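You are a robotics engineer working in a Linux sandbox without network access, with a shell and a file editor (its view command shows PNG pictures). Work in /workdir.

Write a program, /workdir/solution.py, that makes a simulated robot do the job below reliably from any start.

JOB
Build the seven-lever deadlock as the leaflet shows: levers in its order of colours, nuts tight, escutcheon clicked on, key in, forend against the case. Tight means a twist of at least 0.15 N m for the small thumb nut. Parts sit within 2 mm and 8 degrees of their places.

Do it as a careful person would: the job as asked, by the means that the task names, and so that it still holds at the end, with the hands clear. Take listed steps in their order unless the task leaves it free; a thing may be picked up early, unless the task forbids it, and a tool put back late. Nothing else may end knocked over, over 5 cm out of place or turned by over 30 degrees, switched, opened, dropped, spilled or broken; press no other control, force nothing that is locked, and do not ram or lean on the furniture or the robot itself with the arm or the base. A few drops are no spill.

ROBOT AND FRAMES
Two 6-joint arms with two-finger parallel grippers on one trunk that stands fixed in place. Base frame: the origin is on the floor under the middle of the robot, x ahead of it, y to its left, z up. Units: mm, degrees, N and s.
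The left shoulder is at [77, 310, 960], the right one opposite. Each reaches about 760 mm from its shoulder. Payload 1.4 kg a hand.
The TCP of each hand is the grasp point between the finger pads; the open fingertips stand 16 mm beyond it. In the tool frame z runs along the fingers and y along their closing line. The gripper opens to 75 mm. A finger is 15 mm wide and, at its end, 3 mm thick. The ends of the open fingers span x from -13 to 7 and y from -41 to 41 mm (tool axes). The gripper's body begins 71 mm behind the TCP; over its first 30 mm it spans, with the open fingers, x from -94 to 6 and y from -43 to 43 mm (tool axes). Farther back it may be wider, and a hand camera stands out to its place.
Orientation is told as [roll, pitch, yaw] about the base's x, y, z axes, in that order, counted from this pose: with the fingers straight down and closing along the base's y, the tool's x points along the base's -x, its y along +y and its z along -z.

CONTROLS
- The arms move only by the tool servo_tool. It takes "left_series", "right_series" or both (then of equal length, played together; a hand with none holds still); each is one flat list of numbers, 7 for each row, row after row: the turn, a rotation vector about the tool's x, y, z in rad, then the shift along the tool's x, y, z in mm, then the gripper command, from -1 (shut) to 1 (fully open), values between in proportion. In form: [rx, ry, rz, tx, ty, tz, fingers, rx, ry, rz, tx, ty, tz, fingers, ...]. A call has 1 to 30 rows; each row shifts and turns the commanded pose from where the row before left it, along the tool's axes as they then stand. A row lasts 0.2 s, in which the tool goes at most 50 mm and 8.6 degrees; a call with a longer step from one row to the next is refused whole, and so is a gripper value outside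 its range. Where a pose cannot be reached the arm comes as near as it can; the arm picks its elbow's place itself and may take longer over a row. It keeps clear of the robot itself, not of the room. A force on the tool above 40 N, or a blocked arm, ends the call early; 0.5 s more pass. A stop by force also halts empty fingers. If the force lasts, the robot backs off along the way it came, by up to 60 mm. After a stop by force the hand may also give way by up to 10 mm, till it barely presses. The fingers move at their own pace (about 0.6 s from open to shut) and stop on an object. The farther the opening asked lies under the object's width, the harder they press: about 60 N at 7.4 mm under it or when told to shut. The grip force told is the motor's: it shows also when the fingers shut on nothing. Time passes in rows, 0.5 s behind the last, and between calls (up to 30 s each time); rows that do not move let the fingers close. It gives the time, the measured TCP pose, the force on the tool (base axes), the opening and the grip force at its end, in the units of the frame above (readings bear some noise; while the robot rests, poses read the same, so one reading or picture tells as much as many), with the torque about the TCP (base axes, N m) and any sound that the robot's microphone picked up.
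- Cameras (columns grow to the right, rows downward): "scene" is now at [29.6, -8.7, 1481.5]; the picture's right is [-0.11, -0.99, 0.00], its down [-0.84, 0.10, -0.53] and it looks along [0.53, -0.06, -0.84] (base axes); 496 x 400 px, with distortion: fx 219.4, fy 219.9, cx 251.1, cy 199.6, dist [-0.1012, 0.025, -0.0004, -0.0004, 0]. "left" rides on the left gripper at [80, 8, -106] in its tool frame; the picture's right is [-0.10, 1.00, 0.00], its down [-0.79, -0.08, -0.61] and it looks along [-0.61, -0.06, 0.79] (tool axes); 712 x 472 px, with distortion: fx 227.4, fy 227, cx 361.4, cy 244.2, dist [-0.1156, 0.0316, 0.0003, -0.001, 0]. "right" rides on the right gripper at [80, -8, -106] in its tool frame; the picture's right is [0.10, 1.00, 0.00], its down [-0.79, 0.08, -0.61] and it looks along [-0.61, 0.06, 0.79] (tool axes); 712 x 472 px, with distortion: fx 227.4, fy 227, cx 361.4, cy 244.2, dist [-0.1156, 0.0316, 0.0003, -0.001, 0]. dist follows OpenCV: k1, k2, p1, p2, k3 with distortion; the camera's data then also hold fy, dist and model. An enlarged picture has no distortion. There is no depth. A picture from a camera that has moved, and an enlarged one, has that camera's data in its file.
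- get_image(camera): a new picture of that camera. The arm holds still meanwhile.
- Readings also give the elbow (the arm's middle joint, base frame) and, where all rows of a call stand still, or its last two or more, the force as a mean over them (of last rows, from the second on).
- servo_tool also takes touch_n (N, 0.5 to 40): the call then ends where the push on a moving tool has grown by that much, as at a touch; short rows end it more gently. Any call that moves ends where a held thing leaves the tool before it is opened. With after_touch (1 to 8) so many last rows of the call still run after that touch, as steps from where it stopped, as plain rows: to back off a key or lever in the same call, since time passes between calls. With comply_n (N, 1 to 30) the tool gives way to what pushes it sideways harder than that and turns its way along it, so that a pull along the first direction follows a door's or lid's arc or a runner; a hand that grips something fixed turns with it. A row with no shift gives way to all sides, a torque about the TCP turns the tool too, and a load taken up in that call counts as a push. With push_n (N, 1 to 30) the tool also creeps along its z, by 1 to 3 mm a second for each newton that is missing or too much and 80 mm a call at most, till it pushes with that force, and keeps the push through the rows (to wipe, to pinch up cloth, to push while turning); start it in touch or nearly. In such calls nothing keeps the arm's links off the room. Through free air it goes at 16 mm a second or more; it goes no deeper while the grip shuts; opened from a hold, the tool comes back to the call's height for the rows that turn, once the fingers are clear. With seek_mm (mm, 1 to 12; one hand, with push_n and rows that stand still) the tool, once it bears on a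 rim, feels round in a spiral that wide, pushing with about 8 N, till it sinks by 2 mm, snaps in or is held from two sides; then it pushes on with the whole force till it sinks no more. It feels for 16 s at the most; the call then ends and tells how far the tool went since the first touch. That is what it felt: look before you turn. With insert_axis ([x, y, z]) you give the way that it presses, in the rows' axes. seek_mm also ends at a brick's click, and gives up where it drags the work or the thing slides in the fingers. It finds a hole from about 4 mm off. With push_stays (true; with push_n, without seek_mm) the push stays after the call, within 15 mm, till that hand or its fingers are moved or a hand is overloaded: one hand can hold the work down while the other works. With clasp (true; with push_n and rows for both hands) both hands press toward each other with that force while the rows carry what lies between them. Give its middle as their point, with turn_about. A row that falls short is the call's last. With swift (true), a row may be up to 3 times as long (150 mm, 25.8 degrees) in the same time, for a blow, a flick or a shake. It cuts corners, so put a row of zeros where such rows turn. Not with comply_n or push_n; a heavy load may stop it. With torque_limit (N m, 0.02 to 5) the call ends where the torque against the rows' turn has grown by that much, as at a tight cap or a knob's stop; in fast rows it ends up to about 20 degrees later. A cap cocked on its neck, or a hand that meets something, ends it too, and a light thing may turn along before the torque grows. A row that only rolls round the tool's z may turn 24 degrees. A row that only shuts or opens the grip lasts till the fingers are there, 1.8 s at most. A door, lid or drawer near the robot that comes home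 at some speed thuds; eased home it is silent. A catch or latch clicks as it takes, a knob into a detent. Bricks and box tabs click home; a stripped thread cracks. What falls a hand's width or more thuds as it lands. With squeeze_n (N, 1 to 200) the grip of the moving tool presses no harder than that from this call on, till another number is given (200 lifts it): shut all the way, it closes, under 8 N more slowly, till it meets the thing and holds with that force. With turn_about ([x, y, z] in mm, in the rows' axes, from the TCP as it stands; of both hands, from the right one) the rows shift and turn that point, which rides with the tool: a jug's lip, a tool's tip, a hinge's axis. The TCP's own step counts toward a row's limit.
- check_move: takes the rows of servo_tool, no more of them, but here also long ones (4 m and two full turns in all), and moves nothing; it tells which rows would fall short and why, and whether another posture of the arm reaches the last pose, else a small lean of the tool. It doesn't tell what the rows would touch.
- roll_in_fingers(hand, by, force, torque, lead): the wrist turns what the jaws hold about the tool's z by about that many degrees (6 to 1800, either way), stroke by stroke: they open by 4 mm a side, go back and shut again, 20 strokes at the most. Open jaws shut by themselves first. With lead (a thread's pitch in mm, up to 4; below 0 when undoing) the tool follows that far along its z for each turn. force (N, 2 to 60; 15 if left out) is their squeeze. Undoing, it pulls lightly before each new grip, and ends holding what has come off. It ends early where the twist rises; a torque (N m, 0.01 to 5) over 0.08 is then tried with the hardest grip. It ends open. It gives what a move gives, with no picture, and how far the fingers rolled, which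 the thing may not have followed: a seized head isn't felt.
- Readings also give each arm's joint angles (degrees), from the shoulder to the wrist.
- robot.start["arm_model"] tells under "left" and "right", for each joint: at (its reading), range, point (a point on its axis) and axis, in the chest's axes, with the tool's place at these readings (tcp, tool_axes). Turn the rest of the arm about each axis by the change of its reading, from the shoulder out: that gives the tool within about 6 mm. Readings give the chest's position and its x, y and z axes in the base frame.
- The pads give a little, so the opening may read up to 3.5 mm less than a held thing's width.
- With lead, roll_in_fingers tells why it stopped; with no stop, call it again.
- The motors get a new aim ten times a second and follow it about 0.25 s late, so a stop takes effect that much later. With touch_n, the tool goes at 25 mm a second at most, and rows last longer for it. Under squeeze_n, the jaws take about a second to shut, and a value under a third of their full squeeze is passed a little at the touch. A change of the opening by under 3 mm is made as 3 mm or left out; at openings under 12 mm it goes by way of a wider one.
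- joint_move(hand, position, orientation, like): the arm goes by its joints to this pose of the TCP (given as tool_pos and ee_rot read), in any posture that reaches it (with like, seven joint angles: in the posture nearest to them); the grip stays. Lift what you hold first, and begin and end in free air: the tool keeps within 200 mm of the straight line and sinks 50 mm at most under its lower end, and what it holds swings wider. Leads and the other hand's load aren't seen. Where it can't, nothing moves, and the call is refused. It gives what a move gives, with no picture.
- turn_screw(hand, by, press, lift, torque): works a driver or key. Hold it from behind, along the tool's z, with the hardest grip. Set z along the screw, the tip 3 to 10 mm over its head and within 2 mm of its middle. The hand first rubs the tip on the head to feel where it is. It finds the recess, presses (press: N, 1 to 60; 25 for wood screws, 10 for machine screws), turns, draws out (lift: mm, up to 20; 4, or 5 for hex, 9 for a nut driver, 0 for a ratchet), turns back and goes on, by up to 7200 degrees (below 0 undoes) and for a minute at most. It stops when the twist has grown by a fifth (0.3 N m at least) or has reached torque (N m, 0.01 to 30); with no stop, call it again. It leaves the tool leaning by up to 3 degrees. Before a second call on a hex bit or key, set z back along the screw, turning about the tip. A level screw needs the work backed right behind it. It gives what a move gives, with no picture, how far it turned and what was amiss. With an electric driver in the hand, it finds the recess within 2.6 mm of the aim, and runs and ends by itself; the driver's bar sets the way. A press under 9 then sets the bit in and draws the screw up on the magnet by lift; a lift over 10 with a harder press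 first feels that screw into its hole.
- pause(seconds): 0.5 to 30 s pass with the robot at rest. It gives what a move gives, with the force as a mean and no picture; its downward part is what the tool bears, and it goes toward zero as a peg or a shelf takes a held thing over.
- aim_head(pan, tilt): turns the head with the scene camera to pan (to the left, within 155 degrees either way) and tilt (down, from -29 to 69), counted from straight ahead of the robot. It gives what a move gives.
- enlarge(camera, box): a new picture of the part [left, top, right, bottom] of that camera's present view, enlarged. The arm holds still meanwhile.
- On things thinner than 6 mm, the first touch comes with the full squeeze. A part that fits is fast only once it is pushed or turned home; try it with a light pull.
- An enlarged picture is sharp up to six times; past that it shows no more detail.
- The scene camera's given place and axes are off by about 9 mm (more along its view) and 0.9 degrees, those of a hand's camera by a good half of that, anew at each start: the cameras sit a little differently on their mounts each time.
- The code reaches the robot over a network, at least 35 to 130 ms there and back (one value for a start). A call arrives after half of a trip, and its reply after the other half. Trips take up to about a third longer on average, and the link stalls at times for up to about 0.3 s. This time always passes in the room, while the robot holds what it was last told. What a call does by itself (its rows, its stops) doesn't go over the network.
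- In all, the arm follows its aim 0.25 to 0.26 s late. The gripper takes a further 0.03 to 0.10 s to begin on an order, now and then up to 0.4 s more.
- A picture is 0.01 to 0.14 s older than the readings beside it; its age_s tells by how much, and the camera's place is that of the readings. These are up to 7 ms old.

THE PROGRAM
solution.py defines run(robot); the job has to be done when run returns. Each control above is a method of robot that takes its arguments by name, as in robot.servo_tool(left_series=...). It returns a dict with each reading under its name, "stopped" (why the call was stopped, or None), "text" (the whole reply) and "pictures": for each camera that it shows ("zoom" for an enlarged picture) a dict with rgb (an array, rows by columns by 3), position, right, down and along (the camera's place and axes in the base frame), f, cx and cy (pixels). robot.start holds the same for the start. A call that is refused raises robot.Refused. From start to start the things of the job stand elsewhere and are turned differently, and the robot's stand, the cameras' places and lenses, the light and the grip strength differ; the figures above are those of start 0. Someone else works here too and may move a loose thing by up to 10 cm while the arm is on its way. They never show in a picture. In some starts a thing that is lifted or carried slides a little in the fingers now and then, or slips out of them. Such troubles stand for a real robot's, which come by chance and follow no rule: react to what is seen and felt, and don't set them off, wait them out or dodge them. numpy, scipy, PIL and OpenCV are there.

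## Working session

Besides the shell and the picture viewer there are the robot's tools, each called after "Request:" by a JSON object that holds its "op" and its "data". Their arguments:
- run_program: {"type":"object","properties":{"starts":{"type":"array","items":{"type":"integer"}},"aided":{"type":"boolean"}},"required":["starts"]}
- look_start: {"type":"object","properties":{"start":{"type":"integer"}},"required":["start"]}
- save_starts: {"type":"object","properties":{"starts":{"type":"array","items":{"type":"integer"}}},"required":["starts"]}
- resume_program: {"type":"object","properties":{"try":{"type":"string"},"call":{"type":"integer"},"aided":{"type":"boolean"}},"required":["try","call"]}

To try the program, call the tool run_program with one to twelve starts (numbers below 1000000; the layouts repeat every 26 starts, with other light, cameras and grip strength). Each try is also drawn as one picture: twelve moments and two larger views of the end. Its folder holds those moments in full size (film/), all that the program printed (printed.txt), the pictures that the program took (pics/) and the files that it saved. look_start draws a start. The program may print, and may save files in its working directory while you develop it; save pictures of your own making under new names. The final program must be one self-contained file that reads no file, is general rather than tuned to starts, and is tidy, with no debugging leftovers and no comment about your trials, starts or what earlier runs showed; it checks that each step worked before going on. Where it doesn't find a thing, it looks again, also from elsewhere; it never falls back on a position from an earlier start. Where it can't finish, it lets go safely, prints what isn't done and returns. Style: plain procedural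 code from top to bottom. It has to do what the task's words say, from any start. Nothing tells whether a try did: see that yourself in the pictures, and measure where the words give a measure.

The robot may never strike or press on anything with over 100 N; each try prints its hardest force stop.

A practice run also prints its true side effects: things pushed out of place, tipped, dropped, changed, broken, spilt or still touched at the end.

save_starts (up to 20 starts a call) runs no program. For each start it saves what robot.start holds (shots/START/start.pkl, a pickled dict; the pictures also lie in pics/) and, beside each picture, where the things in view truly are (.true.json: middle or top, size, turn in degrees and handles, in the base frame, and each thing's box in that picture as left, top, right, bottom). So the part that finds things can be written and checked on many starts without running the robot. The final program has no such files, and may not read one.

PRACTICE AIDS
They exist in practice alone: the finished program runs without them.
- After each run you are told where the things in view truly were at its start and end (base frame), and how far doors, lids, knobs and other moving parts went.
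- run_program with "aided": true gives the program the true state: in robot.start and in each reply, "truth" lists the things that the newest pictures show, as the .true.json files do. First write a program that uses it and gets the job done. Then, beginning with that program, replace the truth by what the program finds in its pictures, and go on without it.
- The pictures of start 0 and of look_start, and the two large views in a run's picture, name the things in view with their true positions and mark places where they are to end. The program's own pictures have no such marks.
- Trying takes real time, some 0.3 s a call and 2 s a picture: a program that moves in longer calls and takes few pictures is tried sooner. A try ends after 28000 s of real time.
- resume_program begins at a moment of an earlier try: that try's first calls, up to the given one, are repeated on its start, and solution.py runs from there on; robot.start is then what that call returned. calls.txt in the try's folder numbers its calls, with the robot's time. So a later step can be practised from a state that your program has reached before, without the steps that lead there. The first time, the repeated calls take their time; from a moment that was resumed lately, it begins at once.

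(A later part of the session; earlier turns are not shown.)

```bash
cd /workdir/dev; ls; wc -l kin.py shape.py parts.py see.py act.py plan.py look.py grasp.py fit.py job.py harness.py; cat build.py; cat fit.py
```

```text
__pycache__
act.py
b1.py
build.py
c10.py
c11.py
c3.py
c4.py
c5.py
c6.py
c7.py
c8.py
c9.py
case2.pkl
case3.pkl
caseT.pkl
crops.pkl
dbg.py
e1.py
e2.py
ed.py
f1.py
fing.pkl
fit.py
full.py
grasp.py
harness.py
job.py
k1.py
kin.py
layouts.pkl
lg.sh
look.py
lv.py
m1.py
m2.py
m3.py
old.py
old_files
p1.py
p2.py
p3.py
p4.py
parts.py
plan.py
rob0.py
s1.py
s2.py
s3.py
s4.py
see.py
shape.py
sm.py
v.py
vw.py
w2.py
  129 kin.py
   96 shape.py
  122 parts.py
  195 see.py
  191 act.py
   92 plan.py
  406 look.py
  185 grasp.py
  286 fit.py
   49 job.py
   81 harness.py
 1832 total
import re
head='''"""Builds the seven-lever deadlock as its leaflet shows.

Things are found by fitting their shapes to the edges in the cameras' pictures. The arms' errors are learnt
from pictures of the case, and each part is lined up with its place by the camera of the hand that holds it.
"""
from types import SimpleNamespace

import cv2
import numpy as np
from scipy.optimize import least_squares, linear_sum_assignment
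from scipy.spatial.transform import Rotation
'''
import os
out=head
for m in ('kin','shape','parts','see','act','plan','look','grasp','fit','job'):
    if os.path.exists(f'/workdir/dev/{m}.py'):
        s=open(f'/workdir/dev/{m}.py').read(); out+='\n\n'+s[s.index('# ------'):].rstrip()+'\n'
open('/workdir/dev/full.py','w').write(out); print(out.count('\n'),'lines')
from grasp import *

# ---------------------------------------------------------------- putting parts in


def off_seat(side, thing):
    """How far the held part is from its seat along the way in, and its greatest miss across that way."""
    own = corners(thing.shape, np.eye(4))[:4] * (0.7, 0.7, 1) if thing.kind != "nut" else np.zeros((1, 3))
    miss = apply(hand(side) @ S.in_hand, own) - apply(thing.seat, own)
    along = miss @ way_in(thing)
    return along.mean(), np.linalg.norm(miss - np.outer(along, way_in(thing)), axis=1).max()


def hand_for(thing, distance):
    """The hand's pose that has the held part so far from its seat."""
    return shifted(thing.seat, way_in(thing) * distance) @ inv(S.in_hand)


def sight_held(side):
    """Measures where the hand and its part truly are."""
    view = look_at_lock(side)
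    if view:
        find_in_hand(side, view)


def peck(side, thing, aim, depth):
    """Brings the held part up to its way in, always from the same side, and on to depth before aim; gives the arm's miss."""
    def at(distance):
        return inverse(side, shifted(aim, way_in(thing) * distance) @ inv(S.in_hand))

    start, entry = at(thing.clear + 4.5), at(thing.clear)
    aside = np.where(start - entry < -0.05, -1, 1) * (0.4, 0, 0, 0, 0.3, 1.0)
    goals = [start + aside * s for s in (0, 0.5, 1, 1, 0.5, 0, 0)]
    glide(side, goals + [at(d) for d in np.linspace(thing.clear + 4.5, depth, 8)[1:]], free=False)
    return hand(side) @ S.in_hand


def feed_in(side, thing):
    """Tries the held part at its way in, correcting each try by the last, till it enters."""
    lead, turn, way = np.zeros(3), 0.0, way_in(thing)
    across = np.delete(thing.seat[:3, :3], 0 if thing.kind == "forend" else 2, 1)
    for k in range(16):
        spiral = 0.4 * np.sqrt(max(k - 3, 0)) * across @ (np.cos(2.4 * k), np.sin(2.4 * k))
        aim = pose(thing.seat[:3, 3] + spiral + lead, rot(way * turn) @ thing.seat[:3, :3])
        depth = thing.clear + (-6 if k else 2)
        P = peck(side, thing, aim, depth)
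        miss = P[:3, 3] - thing.seat[:3, 3] - spiral
        lead -= 0.8 * (miss - way * (miss @ way if k else depth))
        turn -= 0.8 * rotvec(P[:3, :3] @ thing.seat[:3, :3].T) @ way
        sight_held(side)
        distance, miss = off_seat(side, thing)
        note("peck", k, distance - thing.clear, inv(thing.seat) @ hand(side) @ S.in_hand)
        if k and (distance < thing.clear - 2.2 or thing.kind == "escutcheon" and miss < 0.7):
            return True
    return False


def wiggle(side, thing, start, end, radius):
    """Takes the held part from start to end along its way in, circling and twisting a little so that it finds its fit."""
    rows = 28 if radius else 6
    across = np.delete(thing.seat[:3, :3], 0 if thing.kind == "forend" else 2, 1)
    stop = thing.seat[:3, 0] * 3.0 * (thing.kind == "slide")
    goals = []
    for k in range(1, rows + 1):
        size = radius * min(k / 22, (rows - k) / 3, 1)
        centre = thing.seat[:3, 3] + stop + way_in(thing) * (start + (end - start) * min(k / 5, 1))
        P = pose(centre + size * across @ (np.cos(k * 0.9), np.sin(k * 0.9)), rot(way_in(thing) * 0.6 * size * np.sin(k * 0.55)) @ thing.seat[:3, :3])
        goals.append(inverse(side, P @ inv(S.in_hand)))
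    return glide(side, goals, free=False)


def sink(side, thing, goal):
    """Lowers the held part under a light push till it is no farther than goal from its seat; False where it sticks."""
    stalls, after = 0, off_seat(side, thing)[0]
    while after > goal + 1.2:
        if stalls and after < goal + (3.5 if thing.kind == "lever" else 2):
            break
        if stalls == 3:
            return False
        before = after
        wiggle(side, thing, before, max(before - 9, goal - (1 if thing.kind in SHORT else 4)), (0, 3, 6)[stalls])
        after, miss = off_seat(side, thing)
        note("sink", stalls, before, after, miss, S.now[side + "_wrist_force"])
        stalls = 0 if after < before - 4 else stalls + 1
    return True


def press(side, force, point):
    """Leans on what the hand touches at the point with a force (N), then eases off."""
    start, load = hand(side), load_angles(side, force, point)
    goal = inverse(side, shifted(start, 3 * force / np.linalg.norm(force)))
    if glide(side, [goal] * 20, False, np.outer(np.r_[np.linspace(0, 1, 17), 1, 1, 1], load)):
        note("press", force, S.now[side + "_wrist_force"], (hand(side) - start)[:3, 3], S.clicks)
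        glide(side, [goal] * 8, False, np.outer(1 - eased(8), load))


def click_on(side, thing):
    """Presses the held part home, harder each time, till it clicks."""
    clicks = S.clicks
    for force in (14, 21, 29):
        press(side, -force * way_in(thing), (hand(side) @ S.in_hand)[:3, 3])
        sight_held(side)
        note("pressed", force, S.clicks, off_seat(side, thing))
        if S.clicks > clicks:
            return True
    return False


def poke(point, way, gone, force):
    """Pushes with the shut fingertips at the point, along way, over a distance and then with a force."""
    maps, options = height_maps(), []
    for side in SIGN:
        for yaw in range(0, 360, 15):
            for lean in (0, -15, -30, -45, 15, 30):
                T = tool_pose((0, 0, 0), yaw, lean)
                tips = apply(T, np.concatenate([FINGER_POINTS, FINGER_POINTS * (1, -1, 1)]))
                tips = tips[tips[:, 2] < tips[:, 2].min() + 14]
                first = tips[tips @ way > (tips @ way).max() - 0.3].mean(0)
                T = shifted(T, point - first - 6 * way)
                cost = reach_cost(side, (T, shifted(T, (0, 0, 25)), shifted(T, way * (gone + 6))))
                if cost < np.inf and first[2] < tips[:, 2].min() + 5 and hand_room(maps, T, 0, "tight") > 1:
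                    options.append((cost + 0.03 * abs(lean) + 3 * abs(T[:3, 1] @ way) + 2 * (side != S.working), side, T))
    if not options:
        raise Stuck("no fingertip reaches the place to push")
    _, side, T = min(options, key=lambda option: option[0])
    note("poke", side, T)
    S.arms[side].opening = 0.0
    travel(side, shifted(T, (0, 0, 25)))
    look_at_lock(side)
    move(side, T, 4, within=1.5)
    glide(side, line(side, T, shifted(T, way * (gone + 6)), 1.5), free=False)
    press(side, force * way, point)
    note("poked", (hand(side) - T)[:3, 3])
    move(side, T, 3)
    move(side, shifted(T, (0, 0, 30)), 5)
    return side


def measure_seated(side, thing):
    """Looks at a part in the lock; gives its pose in its seat's frame, or None where it does not show there."""
    set_jaws(side, 75)
    view = look_at_lock(side)
    if view is None:
        return None
    guess, hide = inv(view["pose"]) @ thing.seat, screens(view, near(thing.seat[:3, 3], thing), side)
    starts = [guess @ pose(inv(thing.seat)[:3, :3] @ way_in(thing) * d) for d in np.arange(0, thing.clear + 3, 2.5)]
    fits = [refine(view, looks(thing), T, T, (2, 2, 2, 1, 1, 1.5), hide, (4, 2.5, 1.5, 1)) for T in starts]
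    T, score = max(fits, key=lambda fit: fit[1])
    note("seated", thing, score, fits[0][1], inv(guess) @ T)
    return inv(guess) @ T if score > 0.3 else None


def put_in(side, thing, width):
    """Takes the held part to its seat and lets it go there."""
    maps = height_maps()
    travel(side, shifted(hand_for(thing, thing.clear + 4), (0, 0, 6)))
    for _ in range(4):
        sight_held(side)
        if feed_in(side, thing):
            goal = 5.0 if thing.kind == "nut" else SHORT.get(thing.kind) or release_height(maps, hand_for(thing, 0), width)
            if click_on(side, thing) if thing.kind == "escutcheon" else sink(side, thing, goal):
                note("before release", goal, off_seat(side, thing))
                return let_go(side, maps)
        move(side, shifted(hand(side), way_in(thing) * (thing.clear + 3 - off_seat(side, thing)[0])), 3)
    raise Stuck(f"the {thing.kind} does not go in")


def install(thing):
    """Fetches a part and puts it in, by way of the bare top where it has to be taken anew."""
    for _ in range(10):
        plan = plan_for(thing)
        if plan is None:
            raise Stuck(f"no hand can take the {thing.kind} to its place")
        side = plan.side
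        note("plan", thing, side, plan.grip.pose, plan.here, plan.there, plan.opening, plan.spot)
        try:
            if not pick(thing, plan):
                continue
            if plan.spot is not None:
                set_down(side, plan.spot)
                continue
            thing.seat = plan.seat
            put_in(side, thing, plan.grip.width)
        except Slipped:
            thing.pose, S.held = hand(side) @ S.in_hand, None
            note("SLIPPED", thing, thing.pose)
            find_again(thing)
            continue
        if thing.kind == "forend":
            side = poke(apply(thing.pose, (2, 0, 28)), -way_in(thing), SHORT["forend"], 6)
        measure_seated(side, thing)
        thing.pose = shifted(thing.seat, (0, 0, 5.0 * (thing.kind == "nut")))
        thing.built = True
        return
    raise Stuck(f"the {thing.kind} cannot be taken")


# ---------------------------------------------------------------- the nuts


def stroke_for(nut):
    """The arm, and the poses of its longest clockwise stroke round a nut at its seat."""
    maps, best = height_maps(nut), (0, None, None)
    for side in SIGN:
        for lean in (0, -15, -25, -35, -45, 15, 30):
            G = pose(R=FINGERS_DOWN @ rot((0, lean, 0))) @ flat(-0.4, 0, -10)
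            G = shifted(G, (0, 0, 3 - apply(G, TIP_CORNERS)[:, 2].min()))
            run = []
            for yaw in np.arange(180, -181, -7.5):
                T = flat(*nut.seat[:3, 3], yaw) @ G
                free = reach_cost(side, (T, shifted(T, (0, 0, 20)))) < 2.5 and hand_room(maps, T, 36, "near") > 1
                run = run[-24:] + [T] if free else []
                worth = len(run) - 0.08 * abs(lean) + 3 * (side == S.working) * (len(run) > 10)
                if len(run) > 3 and worth > best[0]:
                    best = (worth, side, run)
    if best[1] is None:
        raise Stuck("no hand can turn the nut")
    return best[1:]


def twist_on(side):
    """The clockwise twist about the vertical (N m) that the wrist exerts."""
    arm = S.arms[side]
    torque = STIFFNESS * np.radians(arm.aim - arm.bias - arm.way * FRICTION - read_joints(side))
    return -np.linalg.solve(jacobian(side, joints(side))[3:, 3:].T, torque[3:])[2]


def nut_height(side, nut):
    """Measures how far a nut on its stud stands above its seat."""
    view = look_at_lock(side)
    if view:
        starts = [inv(view["pose"]) @ shifted(nut.seat, (0, 0, z)) for z in np.arange(0, 12, 1.5)]
        hide = screens(view, of_kind("escutcheon"), side)
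        fits = [refine(view, nut.shape, T, T, (0.3, 0.3, 0.01, 0.5, 0.5, 1.5), hide, (3, 2, 1.5, 1)) for T in starts]
        T, score = max(fits, key=lambda fit: fit[1])
        note("nut", score, [round(f[1], 2) for f in fits])
        nut.pose = flat(*nut.seat[:2, 3], (view["pose"] @ T)[2, 3])
    return nut.pose[2, 3] - nut.seat[2, 3]


def run_down(side, nut, stroke):
    """Turns a nut down with a grip so light that it slips when the nut seats; False where the nut does not get there."""
    heights, count = [], int(np.ceil(40 / len(stroke)))
    for _ in range(25):
        heights.append(nut_height(side, nut))
        note("height", heights[-1], nutyaw())
        if len(heights) > 1 and heights[-2] - heights[-1] < 0.2 and heights[-1] < 1.5:
            return True
        if len(heights) > 4 and heights[-5] - heights[-1] < 0.4:
            return False
        for _ in range(count):
            poses = [shifted(T, (0, 0, max(heights[-1] - 0.5, 0))) for T in stroke]
            move(side, poses[0], 3, within=1.5)
            set_jaws(side, 0, 12)
            glide(side, [inverse(side, shifted(T, (0, 0, -2))) for T in poses], free=False)
            set_jaws(side, 36)
            glide(side, [inverse(side, T) for T in poses[::-1]])
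    return False


def nip_up(side, nut, stroke):
    """Turns a seated nut on with the hardest grip, till it has held against well over the twist asked for through a quarter turn."""
    centre, held, span = pose(nut.seat[:3, 3]), 0.0, min(7.5 * (len(stroke) - 1), 45)
    for _ in range(12):
        move(side, stroke[0], 3, within=1.0)
        set_jaws(side, 0)
        start = hand(side)
        glide(side, [inverse(side, centre @ flat(yaw=-a) @ inv(centre) @ start) for a in np.linspace(0, span, 16)], free=False)
        note("nip", yaw_of(hand(side) @ inv(start)), twist_on(side), S.now[side + "_moment"][2], S.now[side + "_opening"], nutyaw())
        held += span * (twist_on(side) > 0.2 and S.now[side + "_opening"] > 17)
        glide(side, [joints(side)] * 2, free=False)
        set_jaws(side, 36)
        if held >= 90:
            return True
    return False


def tighten(nut):
    side, stroke = stroke_for(nut)
    note("stroke", side, len(stroke), stroke[0])
    S.arms[side].opening = 36.0
    travel(side, shifted(stroke[0], (0, 0, 22)))
    tight = run_down(side, nut, stroke) and nip_up(side, nut, stroke)
    move(side, shifted(hand(side), (0, 0, 25)), 5)
    if not tight:
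        raise Stuck("a nut does not come tight")
```

```bash
cd /workdir/dev; cat job.py; cat grasp.py
```

```text
from fit import *

# ---------------------------------------------------------------- the job


def begin(robot):
    S.robot, S.now = robot, dict(robot.start)
    S.things, S.stands, S.held, S.in_hand, S.working, S.clicks = [], [], None, None, None, 0
    pictures = robot.start["pictures"]
    S.lenses = {name: {"f": p["f"], "cx": p["cx"], "cy": p["cy"], "dist": p["dist"], "size": np.array(p["rgb"].shape[1::-1], float)}
                for name, p in pictures.items()}
    S.arms = {side: SimpleNamespace(offset=np.zeros(6), usual=np.zeros(6), sag=np.zeros(6), way=np.zeros(6), opening=75.0, lost=False,
                                    mount=inv(read_pose(S.now, side)) @ camera_pose(pictures[side])) for side in SIGN}
    for side in SIGN:
        anchor(side)
    for side in sorted(SIGN, key=lambda side: -S.now[side + "_tool_pos"][1] * SIGN[side]):
        S.working = side
        park()
    command("aim_head", pan=0, tilt=56)
    S.head = camera_pose(command("get_image", camera="scene")["pictures"]["scene"])


def prepare():
    S.colours = read_leaflet()
    view = survey()
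    for side in SIGN:
        find_fingers(side)
    calibrate()
    find_missing()
    for lever in of_kind("lever"):
        lever.colour = lever_colour({**view, "pose": S.head}, lever)


def build_order():
    """The parts in the leaflet's order, each with its seat in the lock's frame and how far from the seat it comes free."""
    levers = of_kind("lever")
    order = linear_sum_assignment(colour_gaps(S.colours, [lever.colour for lever in levers]))[1]
    steps = [(of_kind("guide")[0], flat(*POCKET, FLOOR), 3.0), (of_kind("slide")[0], flat(13.5, PIVOT[1], FLOOR), PIVOT_TOP - FLOOR)]
    for k, i in enumerate(order):
        z = FLOOR + TAIL + k * LEVER
        steps.append((levers[i], flat(PIVOT[0] + 23, PIVOT[1], z), PIVOT_TOP - z))
    steps.append((of_kind("cover")[0], flat(z=RIM), STUD_TOP - RIM))
    steps += [(nut, flat(*stud, RIM + COVER), STUD_TOP - RIM - COVER) for nut, stud in zip(of_kind("nut"), STUDS)]
    steps.append((of_kind("escutcheon")[0], flat(*POCKET, RIM + COVER - 4), 3.0))
    steps.append((of_kind("key")[0], flat(POCKET[0], POCKET[1] + 3.45, FLOOR), RIM + COVER + 8 - FLOOR))
    steps.append((of_kind("forend")[0], flat(52, 0, 18.5), 17.0))
    for thing, seat, clear in steps:
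        thing.seat, thing.clear = of_kind("case")[0].pose @ seat, clear
    return [thing for thing, _, _ in steps]
from look import *

# ---------------------------------------------------------------- choosing a grip and picking up
# For each kind: where the fingers go (x, y, height of their tips), the axis that they close along, the width there, and a cost.
GRIPS = {
    "guide": [(0, 0, 12, "x", 16, 0), (0, 0, 12, "y", 18, 0)],
    "slide": [(-5.5, 0, 11, "x", 4.9, 0), (-5.5, 0, 11, "y", 4.9, 2), (47, 0, 3, "y", 25.6, 1)],
    "lever": [(0, -2.5, -2, "x", 62, 0), (-8, 0, -2, "y", 24, 2), (23, 0, -2, "y", 24, 4), (-11, 0, 0.4, "y", 24, 3)],
    "cover": [(0, 0, -1.5, "y", 58, 0), (-15, 0, -1.5, "y", 58, 1), (15, 0, -1.5, "y", 58, 1)],
    "nut": [(0, 0, 3, "round", 20.5, 0)],
    "escutcheon": [(0, 0, 6.5, "x", 21.6, 0), (0, 0, 6.5, "y", 26.6, 1)],
    "key": [(0, 0, 52, "x", 3.7, 0)],
    "forend": [(0, y, 24, "x", 4, abs(y) / 20) for y in (-36, -20, 0, 20)],
}
CLOSING = {"x": (90, -90), "y": (0, 180), "round": range(0, 360, 30)}
TIP_CORNERS = np.array([(-12.9, 0, 7), (-5.6, 0, 15.2), (-3, 0, 16), (5, 0, 16), (6.2, 0, 15.2)])
DROP = {"lever": 9.0, "cover": 4.0, "slide": 3.0, "nut": 8.0}    # how far above its seat a part may be let go
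SHORT = {"forend": 7.0}    # how far short of its seat a part is let go, to be pushed home
LEANS = (0, -10, -17, -24, -31, -38, -45, -52, 12, 24, 30, 35)
SQUEEZE = 40.0
HOVER = 35.0


def grip_pose(yaw, lean, x, y, tip):
    """The tool's pose that has the pads on the upright line through x, y and the lowest fingertips at the height tip."""
    G = tool_pose((0, 0, 0), yaw, lean) @ flat(-0.4, 0, -10)
    return shifted(G, (x, y, tip - apply(G, TIP_CORNERS)[:, 2].min()))


def lean_cost(lean):
    return 0.04 * abs(lean) + 0.01 * max(abs(lean) - 20, 0) ** 2


def grips_of(thing):
    """The ways to hold a thing: the tool's pose in its frame, the width and a cost."""
    return [SimpleNamespace(pose=grip_pose(yaw, lean, x, y, max(tip, TABLE + 0.4 - thing.pose[2, 3])), width=width, cost=cost + lean_cost(lean))
            for x, y, tip, axis, width, cost in GRIPS[thing.kind] for yaw in CLOSING[axis] for lean in LEANS]


def reach_cost(side, poses):
    """What speaks against the arm's posture at these poses: joints near their ends, and a straight elbow."""
    q = np.array([inverse(side, T) for T in poses])
    room = min(joint_room(q), joint_room(q - S.arms[side].usual))
    return np.inf if room < 4 else 0.4 * max(13 - room, 0) + 0.1 * max(54 - q[:, 2].min(), 0)


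def clear_of_trunk(side, T, opening):
    """Whether the robot, going by its own readings, lets the hand be at T."""
    own = forward(side, inverse(side, T) - S.arms[side].usual)
    outer = [(x, y * (opening / 2 + 23), -48) for x in (-66, 6.5) for y in (-1, 1)] + [(x, y, -71) for x in (-94, 6) for y in (-43, 43)]
    return apply(own, outer)[:, 0].min() > TRUNK_X + 5


def pick_cost(side, grip, P, maps):
    """What speaks against taking a thing at P with that grip, and the opening for it."""
    T = P @ grip.pose
    cost = reach_cost(side, (T, shifted(T, (0, 0, HOVER))))
    if cost < np.inf:
        for spare, more in ((18, 0), (12, 1), (9, 3)):
            opening = min(grip.width + spare, 75)
            room = min(hand_room(maps[0], T, opening, "near"), hand_room(maps[1], T, grip.width, "tight"))
            if room > 0.3 and clear_of_trunk(side, T, opening):
                return cost + more, opening
    return np.inf, 0


def way_in(thing):
    """The direction from a part's seat to where it comes free."""
    return thing.seat[:3, 0 if thing.kind == "forend" else 2]


def release_height(maps, T, width):
    """How far above its seat a part has to be let go for the fingers to have room."""
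    return max(-min(hand_room(maps, T, width + spare, "tight") for spare in (0, 3)), 0)


def seat_cost(side, grip, thing, maps):
    """What speaks against seating a thing with that grip, and the seat, turned as is best where it is round."""
    best = (np.inf, thing.seat)
    for yaw in CLOSING["round"] if thing.kind == "nut" else (0,):
        seat = thing.seat @ flat(yaw=yaw)
        T, entry = (shifted(seat @ grip.pose, way_in(thing) * d) for d in (SHORT.get(thing.kind, 0), thing.clear + 4))
        cost = reach_cost(side, (T, entry, shifted(entry, (0, 0, 15))))
        if cost < best[0]:
            drop = release_height(maps, T, grip.width)
            tight = max(-hand_room(maps, T, grip.width + 3, "near") - drop, 0)
            if drop < DROP.get(thing.kind, 0.5):
                best = min(best, (cost + 0.8 * drop + 0.1 * min(tight, 20), seat), key=lambda option: option[0])
    return best


def free_spots(thing, top):
    """Places on the bare top where the thing and a hand would have room, those near the lock first."""
    size = np.linalg.norm(corners(thing.shape, np.eye(4))[:, :2], axis=1).max()
    room = cv2.distanceTransform(np.uint8(top[::4, ::4] == 0), cv2.DIST_L2, 3) * 4 * CELL
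    spots = [np.array([x, y]) for x in range(260, 600, 25) for y in range(-300, 301, 25)]
    spots = [p for p in spots if room[tuple(((p - MAP_LOW) / CELL / 4).astype(int)[::-1])] > size + 20]
    return sorted(spots, key=lambda p: np.linalg.norm(p - (370, thing.seat[1, 3])))[:40]


def plan_for(thing):
    """The best grip that takes the thing to its seat, or else to a spot from which another grip does."""
    maps = (height_maps(), height_maps(thing))
    picks, seats = [], []
    for side in SIGN:
        for grip in grips_of(thing):
            (here, opening), (there, seat) = pick_cost(side, grip, thing.pose, maps), seat_cost(side, grip, thing, maps[1])
            plan = SimpleNamespace(side=side, grip=grip, opening=opening, seat=seat, spot=None, here=here + grip.cost, there=there)
            picks += [plan] * bool(here < np.inf)
            seats += [plan] * bool(there < np.inf)
    direct = [plan for plan in picks if plan.there < np.inf]
    if direct:
        return min(direct, key=lambda plan: plan.here + plan.there + (plan.side != S.working))
    if thing.kind in ("key", "forend"):
        return None
    picks, seats = sorted(picks, key=lambda plan: plan.here)[:40], sorted(seats, key=lambda plan: plan.there + plan.grip.cost)[:12]
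    options = []
    for spot in free_spots(thing, maps[1]["tight"]):
        for yaw in range(0, 360, 15):
            P = flat(*spot, TABLE, yaw)
            onward = min((plan.there + plan.grip.cost + reach_cost(plan.side, [P @ plan.grip.pose]) for plan in seats), default=np.inf)
            for plan in picks if onward < np.inf else ():
                T = P @ plan.grip.pose
                cost = onward + plan.here + reach_cost(plan.side, (T, shifted(T, (0, 0, HOVER))))
                if cost < np.inf and hand_room(maps[1], shifted(T, (0, 0, 12)), plan.opening, "wide") > 0:
                    options.append((cost, P, plan))
                    break
    if not options:
        return None
    _, spot, plan = min(options, key=lambda option: option[0])
    plan.spot = spot
    return plan


def pick(thing, plan):
    """Takes the thing as planned; False where it is not where the plan has it, or was not caught."""
    side, expected = plan.side, thing.pose
    S.arms[side].opening = plan.opening
    travel(side, shifted(thing.pose @ plan.grip.pose, (0, 0, HOVER)))
    if not locate(side, thing):
        find_again(thing)
        return False
    mm, degrees = gap(expected, thing.pose)
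    if mm > 6 or degrees > 8:
        return False
    T = thing.pose @ plan.grip.pose
    move(side, shifted(T, (0, 0, 14)), within=2.0)
    move(side, T, 3, within=1.3)
    if 0 < apply(plan.grip.pose, TIP_CORNERS)[:, 2].min() < 1:
        glide(side, line(side, T, shifted(T, (0, 0, -5)), 2), free=False)
        place_hand(side, shifted(hand(side), (0, 0, thing.pose[2, 3] - apply(hand(side), TIP_CORNERS)[:, 2].min())))
    note("at grip", inv(T) @ hand(side))
    S.in_hand = inv(hand(side)) @ thing.pose
    width = set_jaws(side, 0, SQUEEZE)
    note("gripped", width, plan.grip.width)
    if not max(plan.grip.width - 4, 0.8) < width < plan.grip.width + 3:
        set_jaws(side, plan.opening)
        move(side, shifted(T, (0, 0, HOVER)))
        return False
    S.in_hand = shifted(S.in_hand, (0, (inv(plan.grip.pose) - S.in_hand)[1, 3], 0))
    if thing.stand is not None:
        S.stands.append(placed(thing.stand, thing.pose))
    S.held, S.width, thing.stand = thing, width, None
    move(side, shifted(hand(side), (0, 0, 30 if thing.kind == "key" else 16)), 4)
    find_in_hand(side, look(side, corners(thing.shape, hand(side) @ S.in_hand, 10)))
    return True


def let_go(side, maps):
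    """Takes the load off, opens as far as there is room, and lifts the hand clear."""
    T, width = hand(side), S.width + 0.6
    glide(side, [joints(side)] * 2, free=False)
    S.held.pose, S.held = T @ S.in_hand, None
    room = hand_room(maps, T, width + 3, "tight")
    set_jaws(side, width + max(s for s in (3, 5, 8, 12) if s == 3 or hand_room(maps, T, width + s + 1.5, "tight") >= min(room, 0)))
    move(side, shifted(T, (0, 0, 30)), 4)


def set_down(side, spot):
    """Puts the held thing on the bare top."""
    thing, T = S.held, spot @ inv(S.in_hand)
    travel(side, shifted(T, (0, 0, 15)))
    glide(side, line(side, hand(side), shifted(T, (0, 0, -3)), 2), free=False)
    let_go(side, height_maps())
    thing.pose = flat(*thing.pose[:2, 3], TABLE, yaw_of(thing.pose))
```

```bash
cd /workdir/dev; cat kin.py act.py plan.py
```

```text
import cv2
import numpy as np
from scipy.spatial.transform import Rotation

# ---------------------------------------------------------------- poses
FINGERS_DOWN = np.diag([-1.0, 1.0, -1.0])


def pose(p=(0, 0, 0), R=None):
    T = np.eye(4)
    T[:3, 3] = p
    if R is not None:
        T[:3, :3] = R
    return T


def rot(v):
    """Rotation matrix of a rotation vector in degrees."""
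    return cv2.Rodrigues(np.radians(np.array(v, float)))[0]


def rotvec(R):
    return np.degrees(Rotation.from_matrix(R).as_rotvec())


def flat(x=0.0, y=0.0, z=0.0, yaw=0.0):
    return pose((x, y, z), rot((0, 0, yaw)))


def inv(T):
    return pose(-T[:3, :3].T @ T[:3, 3], T[:3, :3].T)


def apply(T, pts):
    return np.asarray(pts, float) @ T[:3, :3].T + T[:3, 3]


def yaw_of(T):
    return np.degrees(np.arctan2(T[1, 0], T[0, 0]))


def tilt_of(T):
    return np.degrees(np.arccos(np.clip(T[2, 2], -1, 1)))


def wrap(a):
    return (a + 180.0) % 360.0 - 180.0


def gap(A, B):
    """Distance in mm and angle in degrees between two poses."""
    return np.linalg.norm(A[:3, 3] - B[:3, 3]), np.linalg.norm(rotvec(A[:3, :3].T @ B[:3, :3]))


def blend(A, B, s):
    return pose(A[:3, 3] + s * (B[:3, 3] - A[:3, 3]), A[:3, :3] @ rot(s * rotvec(A[:3, :3].T @ B[:3, :3])))


def shifted(T, d):
    return pose(T[:3, 3] + np.asarray(d, float), T[:3, :3])


# ---------------------------------------------------------------- arm kinematics
SIGN = {"left": 1.0, "right": -1.0}
Q_LOW = np.array([-148.0, -88, 25, -88, 2, -118])
Q_HIGH = np.array([173.0, 118, 175, 88, 178, 118])
SHOULDER_Z = 960.0
UPPER, FORE, FORE_BEND = 264.0, np.hypot(60, 245), np.degrees(np.arctan2(60, 245))
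WRIST, HAND_Z, HAND_X = 74.0, 166.3, 44.0


def links(side, q):
    """Elbow, wrist joint, wrist centre and tool pose for the six joint angles."""
    s = SIGN[side]
    R = rot((0, 0, -s * q[0]))
    p = np.array([60.0, 300 * s, SHOULDER_Z]) + R @ (20, 0, 0)
    elbow = p + R @ rot((0, q[1], 0)) @ (0, 0, UPPER)
    joint = elbow + R @ rot((0, q[1] + q[2], 0)) @ (-60, 0, 245)
    R = R @ rot((0, q[1] + q[2] + q[3], 0))
    centre = joint + R @ (0, 0, WRIST)
    R = R @ rot((-s * q[4], 0, 0)) @ rot((0, q[5], 0)) @ rot((90 * s, 0, 0))
    return elbow, joint, centre, pose(centre + R @ (HAND_X, 0, HAND_Z), R)


def forward(side, q):
    return links(side, q)[3]


def inverse(side, T):
    """Joint angles (elbow up) for a tool pose; the arm is straight where the pose is too far."""
    s = SIGN[side]
    R = T[:3, :3]
    w = T[:3, 3] - R @ (HAND_X, 0, HAND_Z) - (60.0, 300 * s, SHOULDER_Z)
    a = np.arctan2(w[1], w[0])
    c, n = np.cos(a), np.sin(a)
    L = np.array([[c, n, 0], [-n, c, 0], [0, 0, 1]]) @ R
    pitch = np.arctan2(L[0, 2], L[2, 2]) % (2 * np.pi)
    r = np.hypot(w[0], w[1]) - 20 - WRIST * np.sin(pitch)
    h = w[2] - WRIST * np.cos(pitch)
    k = (r * r + h * h - UPPER ** 2 - FORE ** 2) / (2 * UPPER * FORE)
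    bend = np.arccos(np.clip(k, -1, 1))
    q1 = np.arctan2(r, h) - np.arctan2(FORE * np.sin(bend), UPPER + FORE * np.cos(bend))
    c, n = np.cos(pitch), np.sin(pitch)
    M = np.array([[c, 0, -n], [0, 1, 0], [n, 0, c]]) @ L
    q4 = np.arctan2(M[2, 2], -s * M[1, 2])
    q5 = np.arctan2(s * M[0, 1], M[0, 0])
    return np.degrees([-s * a, q1, bend, pitch - q1 - bend, q4, q5]) + (0, 0, FORE_BEND, -FORE_BEND, 0, 0)


def joint_room(q):
    """The least room left to a joint's end, in degrees."""
    return min((q - Q_LOW).min(), (Q_HIGH - q).min())


def read_pose(reply, side):
    R = Rotation.from_euler("xyz", reply[side + "_ee_rot"], degrees=True).as_matrix()
    return pose(reply[side + "_tool_pos"], R @ FINGERS_DOWN)


def tool_pose(p, yaw=0.0, lean=0.0):
    """Fingers down, turned by yaw about the vertical, then leaned about their closing line."""
    return pose(p, rot((0, 0, yaw)) @ FINGERS_DOWN @ rot((0, lean, 0)))


def jacobian(side, q):
    """Shift (mm) and turn (rad) of the tool, in base axes, for each radian of each joint."""
    T = forward(side, q)
    steps = [forward(side, q + 0.01 * e) for e in np.eye(6)]
    return np.array([np.r_[S[:3, 3] - T[:3, 3], np.radians(rotvec(S[:3, :3] @ T[:3, :3].T))] for S in steps]).T / np.radians(0.01)
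from types import SimpleNamespace
from parts import *
from see import *

# ---------------------------------------------------------------- working the robot
STIFFNESS = np.array([80.0, 80, 80, 10, 10, 10])    # N m for each radian that a joint is off its aim
FRICTION = np.array([0.14, 0.38, 0.32, 0.25, 0.18, 0.26])    # degrees by which a joint trails its aim
MOST_SAG = np.array([20.0, 20, 20, 4, 4, 4])    # mm and degrees by which the hand may be aimed beyond its goal
S = SimpleNamespace()    # all that is known: the last readings, the arms, the things


class Stuck(Exception):
    """The job cannot go on."""


class Slipped(Exception):
    """The held part has left the fingers."""


def command(control, **args):
    reply = getattr(S.robot, control)(**args)
    S.now.update(reply)
    S.clicks += "click" in reply["text"] or "snap" in reply["text"]
    return reply


def read_joints(side):
    return inverse(side, read_pose(S.now, side))


def joints(side):
    """The arm's true joint angles."""
    return read_joints(side) + S.arms[side].offset


def hand(side):
    return forward(side, joints(side))


def camera(side):
    return hand(side) @ S.arms[side].mount


def aim_for(side, q):
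    """The aim at which the arm comes to rest with the true joint angles q."""
    arm = S.arms[side]
    T = forward(side, q - arm.offset)
    return inverse(side, pose(T[:3, 3] + arm.sag[:3], rot(arm.sag[3:]) @ T[:3, :3]))


def learn_sag(side, q, gain):
    """Corrects later aims by how far the arm has come to rest from the joint angles q."""
    arm, A, B = S.arms[side], hand(side), forward(side, q)
    arm.sag = np.clip(arm.sag + gain * np.r_[B[:3, 3] - A[:3, 3], rotvec(B[:3, :3] @ A[:3, :3].T)], -MOST_SAG, MOST_SAG)


def anchor(side):
    """Sets the arm's aim afresh, near where it is."""
    arm = S.arms[side]
    arm.aim = aim_for(side, joints(side))
    T = forward(side, arm.aim)
    turn = Rotation.from_matrix(T[:3, :3] @ FINGERS_DOWN).as_euler("xyz", degrees=True)
    try:
        command("joint_move", hand=side, position=T[:3, 3].tolist(), orientation=turn.tolist(), like=S.now[side + "_joint angles"])
    except S.robot.Refused:
        arm.aim = read_joints(side)


def steps(side, a, b):
    """Poses from the joint angles a to b, none farther from the last than a row can go."""
    mm, degrees = gap(forward(side, a), forward(side, b))
    if mm < 45 and degrees < 8 and abs(b - a).max() < 12:
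        return [forward(side, b)]
    return steps(side, a, (a + b) / 2) + steps(side, (a + b) / 2, b)


def send(side, aims, **options):
    """Plays joint aims as rows; False where the arm was stopped or fell short."""
    arm = S.arms[side]
    rows, q, C = [], arm.aim, forward(side, arm.aim)
    for aim in np.clip(aims, Q_LOW, Q_HIGH):
        for T in steps(side, q, aim):
            D, C = inv(C) @ T, T
            rows.append([*np.radians(rotvec(D[:3, :3])), *D[:3, 3], arm.opening / 37.5 - 1])
        q = aim
    for k in range(0, len(rows), 30):
        reply = command("servo_tool", **{side + "_series": np.ravel(rows[k:k + 30]).tolist()}, **options)
        gone = S.held is not None and ("left the tool" in reply["text"] or reply[side + "_opening"] < 0.4 * S.width)
        if gone or reply["stopped"] or "out of reach" in reply["text"]:
            arm.aim, arm.lost = read_joints(side), True
            if gone:
                raise Slipped
            return False
    arm.aim = q
    return True


def glide(side, goals, free=True, extra=0.0, **options):
    """Leads the arm through true joint angles, aiming ahead of them by the joints' friction and sag, and by extra."""
    arm = S.arms[side]
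    q, aims = joints(side), []
    for goal, more in zip(goals, np.broadcast_to(extra, (len(goals), 6))):
        arm.way = np.clip(arm.way + (goal - q) / 0.04, -1, 1)
        aims.append(aim_for(side, goal) + arm.way * FRICTION + more)
        q = goal
    done = send(side, aims, **options)
    if done and free:
        learn_sag(side, q, 0.45)
    return done


def eased(n):
    return 0.5 - 0.5 * np.cos(np.pi * np.arange(1, n + 1) / n)


def line(side, A, B, pace):
    """Joint angles along a straight way, about pace mm a row."""
    mm, degrees = gap(A, B)
    return [inverse(side, blend(A, B, s)) for s in eased(int(max(mm / pace, degrees / 4)) + 2)]


def settle(side, T):
    """Brings the hand to T from close by, with a fading shake that frees the joints from their friction."""
    arm, goal = S.arms[side], inverse(side, T)
    shake = [FRICTION * (1, 1, -1, 1, 1, 1) * size * (-1) ** k for k, size in enumerate(np.linspace(2.3, 0.7, 8)) for _ in range(2)]
    arm.way = np.zeros(6)
    done = send(side, [aim_for(side, goal) + step for step in (*shake, 0)])
    if done:
        learn_sag(side, goal, 0.7)
    return done


def move(side, T, pace=8.0, within=None):
    """Moves the hand straight to T, and corrects till it is within so many mm."""
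    if gap(hand(side), T)[0] > 4 or within is None:
        if not glide(side, line(side, hand(side), T, pace)):
            return False
    for _ in range(3):
        if within is None or gap(hand(side), T)[0] < within:
            break
        if not settle(side, T):
            return False
    return True


def set_jaws(side, opening, squeeze=200.0):
    arm = S.arms[side]
    arm.opening = float(np.clip(opening, 0, 75))
    send(side, [arm.aim], squeeze_n=squeeze)
    return S.now[side + "_opening"]


def load_angles(side, force, point=None):
    """How far the joints' aims must lie beyond them for the hand to press with that force (N) at that point."""
    T = hand(side)
    moment = np.zeros(3) if point is None else np.cross(point - T[:3, 3], force)
    return np.degrees(jacobian(side, joints(side)).T @ np.r_[force, moment] / 1000 / STIFFNESS)


def lens_pixels(name, P):
    """Where points (camera frame) lie in a camera's plain picture."""
    lens = S.lenses[name]
    xy = np.clip(P[:, :2] / np.maximum(P[:, 2:], 10), -2, 2)
    r2 = (xy ** 2).sum(1, keepdims=True)
    return xy * (1 + lens["dist"][0] * r2 + lens["dist"][1] * r2 ** 2) * lens["f"] + (lens["cx"], lens["cy"])


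def enlarge(name, low, high):
    """An enlarged picture that holds the pixels from low to high."""
    size = S.lenses[name]["size"]
    half = size * np.clip(((high - low) / size).max(), 1 / 6, 1) / 2
    mid = np.clip((low + high) / 2, half, size - half)
    return command("enlarge", camera=name, box=[int(v) for v in (*(mid - half), *(mid + half))])["pictures"]["zoom"]


def eye(name):
    """The true pose of a camera."""
    return S.head if name == "scene" else camera(name)


def look(name, points):
    """An enlarged view round the points (base frame)."""
    uv = lens_pixels(name, apply(inv(eye(name)), points))
    uv = np.clip(uv, 0, S.lenses[name]["size"])
    return {**make_view(enlarge(name, uv.min(0), uv.max(0))), "pose": eye(name), "name": name}


def corners(shape, T, margin=0.0):
    points = np.concatenate([shape["quads"].reshape(-1, 3), shape["ends"].reshape(-1, 3)])
    low, high = points.min(0) - margin, points.max(0) + margin
    return apply(T, [np.where([k & 1, k & 2, k & 4], high, low) for k in range(8)])
from act import *

# ---------------------------------------------------------------- room for the hands
CELL = 0.5
MAP_LOW, MAP_SIZE = np.array([0.0, -750.0]), np.array([2000, 3000])
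PARK = {"left": tool_pose((250, 470, 980)), "right": tool_pose((250, -470, 980))}


def surface(quads, step):
    """Points spread over faces."""
    points = []
    for a, b, c, d in quads:
        n, m = (int(max(np.linalg.norm(p), np.linalg.norm(q)) / step) + 2 for p, q in ((b - a, c - d), (d - a, c - b)))
        u, v = (g.reshape(-1, 1) for g in np.meshgrid(np.linspace(0, 1, n), np.linspace(0, 1, m)))
        points.append((a + u * (b - a)) * (1 - v) + (d + u * (c - d)) * v)
    return np.unique(np.concatenate(points).round(1), axis=0)


FINGER_POINTS = surface(SHAPES["finger"]["quads"], 2.0)
FINGER_POINTS[:, 0] -= 2.0 * (FINGER_POINTS[:, 0] < -6)
HAND_CAMERA = placed(block(-21, 21, -32, 32, -23, 0), pose((80, 0, -106), rot((0, -37.5, 0))))
BODY = join(block(-94, 6, -43, 43, -101, -71), block(-94, 6, -50, 50, -250, -101), block(6, 75, -32, 32, -135, -100), HAND_CAMERA)
BODY_POINTS = surface(BODY["quads"], 12.0)


def of_kind(*kinds):
    return [thing for thing in S.things if thing.kind in kinds]


def looks(thing):
    """The thing with its stand as a camera sees it: the cover hides nothing."""
    shape = {**thing.shape, "quads": thing.shape["quads"][:0]} if thing.kind == "cover" else thing.shape
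    return shape if thing.stand is None else join(shape, thing.stand)


def height_maps(without=None):
    """The heights of all that stands on the top, in tenths of a mm: as they are, and widened by 2.5 and 10 mm."""
    shapes = [ROBOT, *S.stands, *[placed(t.stand, t.pose) for t in S.things if t.stand is not None]]
    shapes += [placed(t.shape, t.pose) for t in S.things if t is not without and t is not S.held]
    quads = np.concatenate([shape["quads"] for shape in shapes])
    quads = quads[np.cross(quads[:, 2] - quads[:, 0], quads[:, 3] - quads[:, 1])[:, 2] > 1e-3]
    top = np.zeros(MAP_SIZE[::-1], np.uint16)
    for quad in quads[np.argsort(quads[..., 2].max(1))]:
        cv2.fillConvexPoly(top, np.int32((quad[:, :2] - MAP_LOW) / CELL * 8), max(10 * (quad[:, 2].max() - TABLE), 0), shift=3)
    return {"tight": top, "near": cv2.dilate(top, np.ones((11, 11), np.uint8)), "wide": cv2.dilate(top, np.ones((41, 41), np.uint8))}


def headroom(top, points):
    """How far the points could be lowered before one of them meets something."""
    i = np.clip(np.round((points[:, :2] - MAP_LOW) / CELL).astype(int), 0, MAP_SIZE - 1)
    return (points[:, 2] - TABLE - top[i[:, 1], i[:, 0]] / 10).min()


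def hand_room(maps, T, opening, margin):
    """How far the hand could be lowered from T before it meets something."""
    finger = FINGER_POINTS + (0, opening / 2, 0)
    both = apply(T, np.concatenate([finger, finger * (1, -1, 1)]))
    return min(headroom(maps[margin], both), headroom(maps["wide"], apply(T, BODY_POINTS)) - 5)


def travel(side, T, margin=12.0):
    """Takes the hand, and what it holds, to T by the lowest way that clears everything; the other arm makes room first."""
    arm = S.arms[side]
    if S.working not in (side, None):
        park()
    S.working, arm.offset = side, arm.usual
    maps, opening = height_maps(), max(arm.opening, S.now[side + "_opening"])
    load = np.zeros((1, 3)) if S.held is None else apply(S.in_hand, surface(S.held.shape["quads"], 8.0))
    for _ in range(3):
        if arm.lost:
            arm.lost = False
            glide(side, line(side, hand(side), shifted(hand(side), (0, 0, 15)), 8))
            anchor(side)
        start = hand(side)
        for height in TABLE + np.arange(20, 320, 15):
            A, B = (shifted(P, (0, 0, max(height - P[2, 3], 0))) for P in (start, T))
            a, b = (np.clip(inverse(side, P), Q_LOW + 4, Q_HIGH - 4) for P in (A, B))
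            mm, degrees = gap(A, B)
            way = [a + s * (b - a) for s in eased(int(max(mm / 24, degrees / 4.5, abs(b - a).max() / 5)) + 2)]
            poses = [forward(side, a + s * (b - a)) for s in np.linspace(0, 1, 2 * len(way))]
            if all(min(hand_room(maps, P, opening, "wide"), headroom(maps["wide"], apply(P, load))) > margin for P in poses):
                break
        up, down = (line(side, P, Q, 14) if gap(P, Q)[0] > 1 else [] for P, Q in ((start, poses[0]), (poses[-1], T)))
        if glide(side, up + way + down):
            return
    raise Stuck(f"the {side} arm is stopped on its way")


def park():
    if S.working:
        travel(S.working, PARK[S.working], 25)
    S.working = None
```

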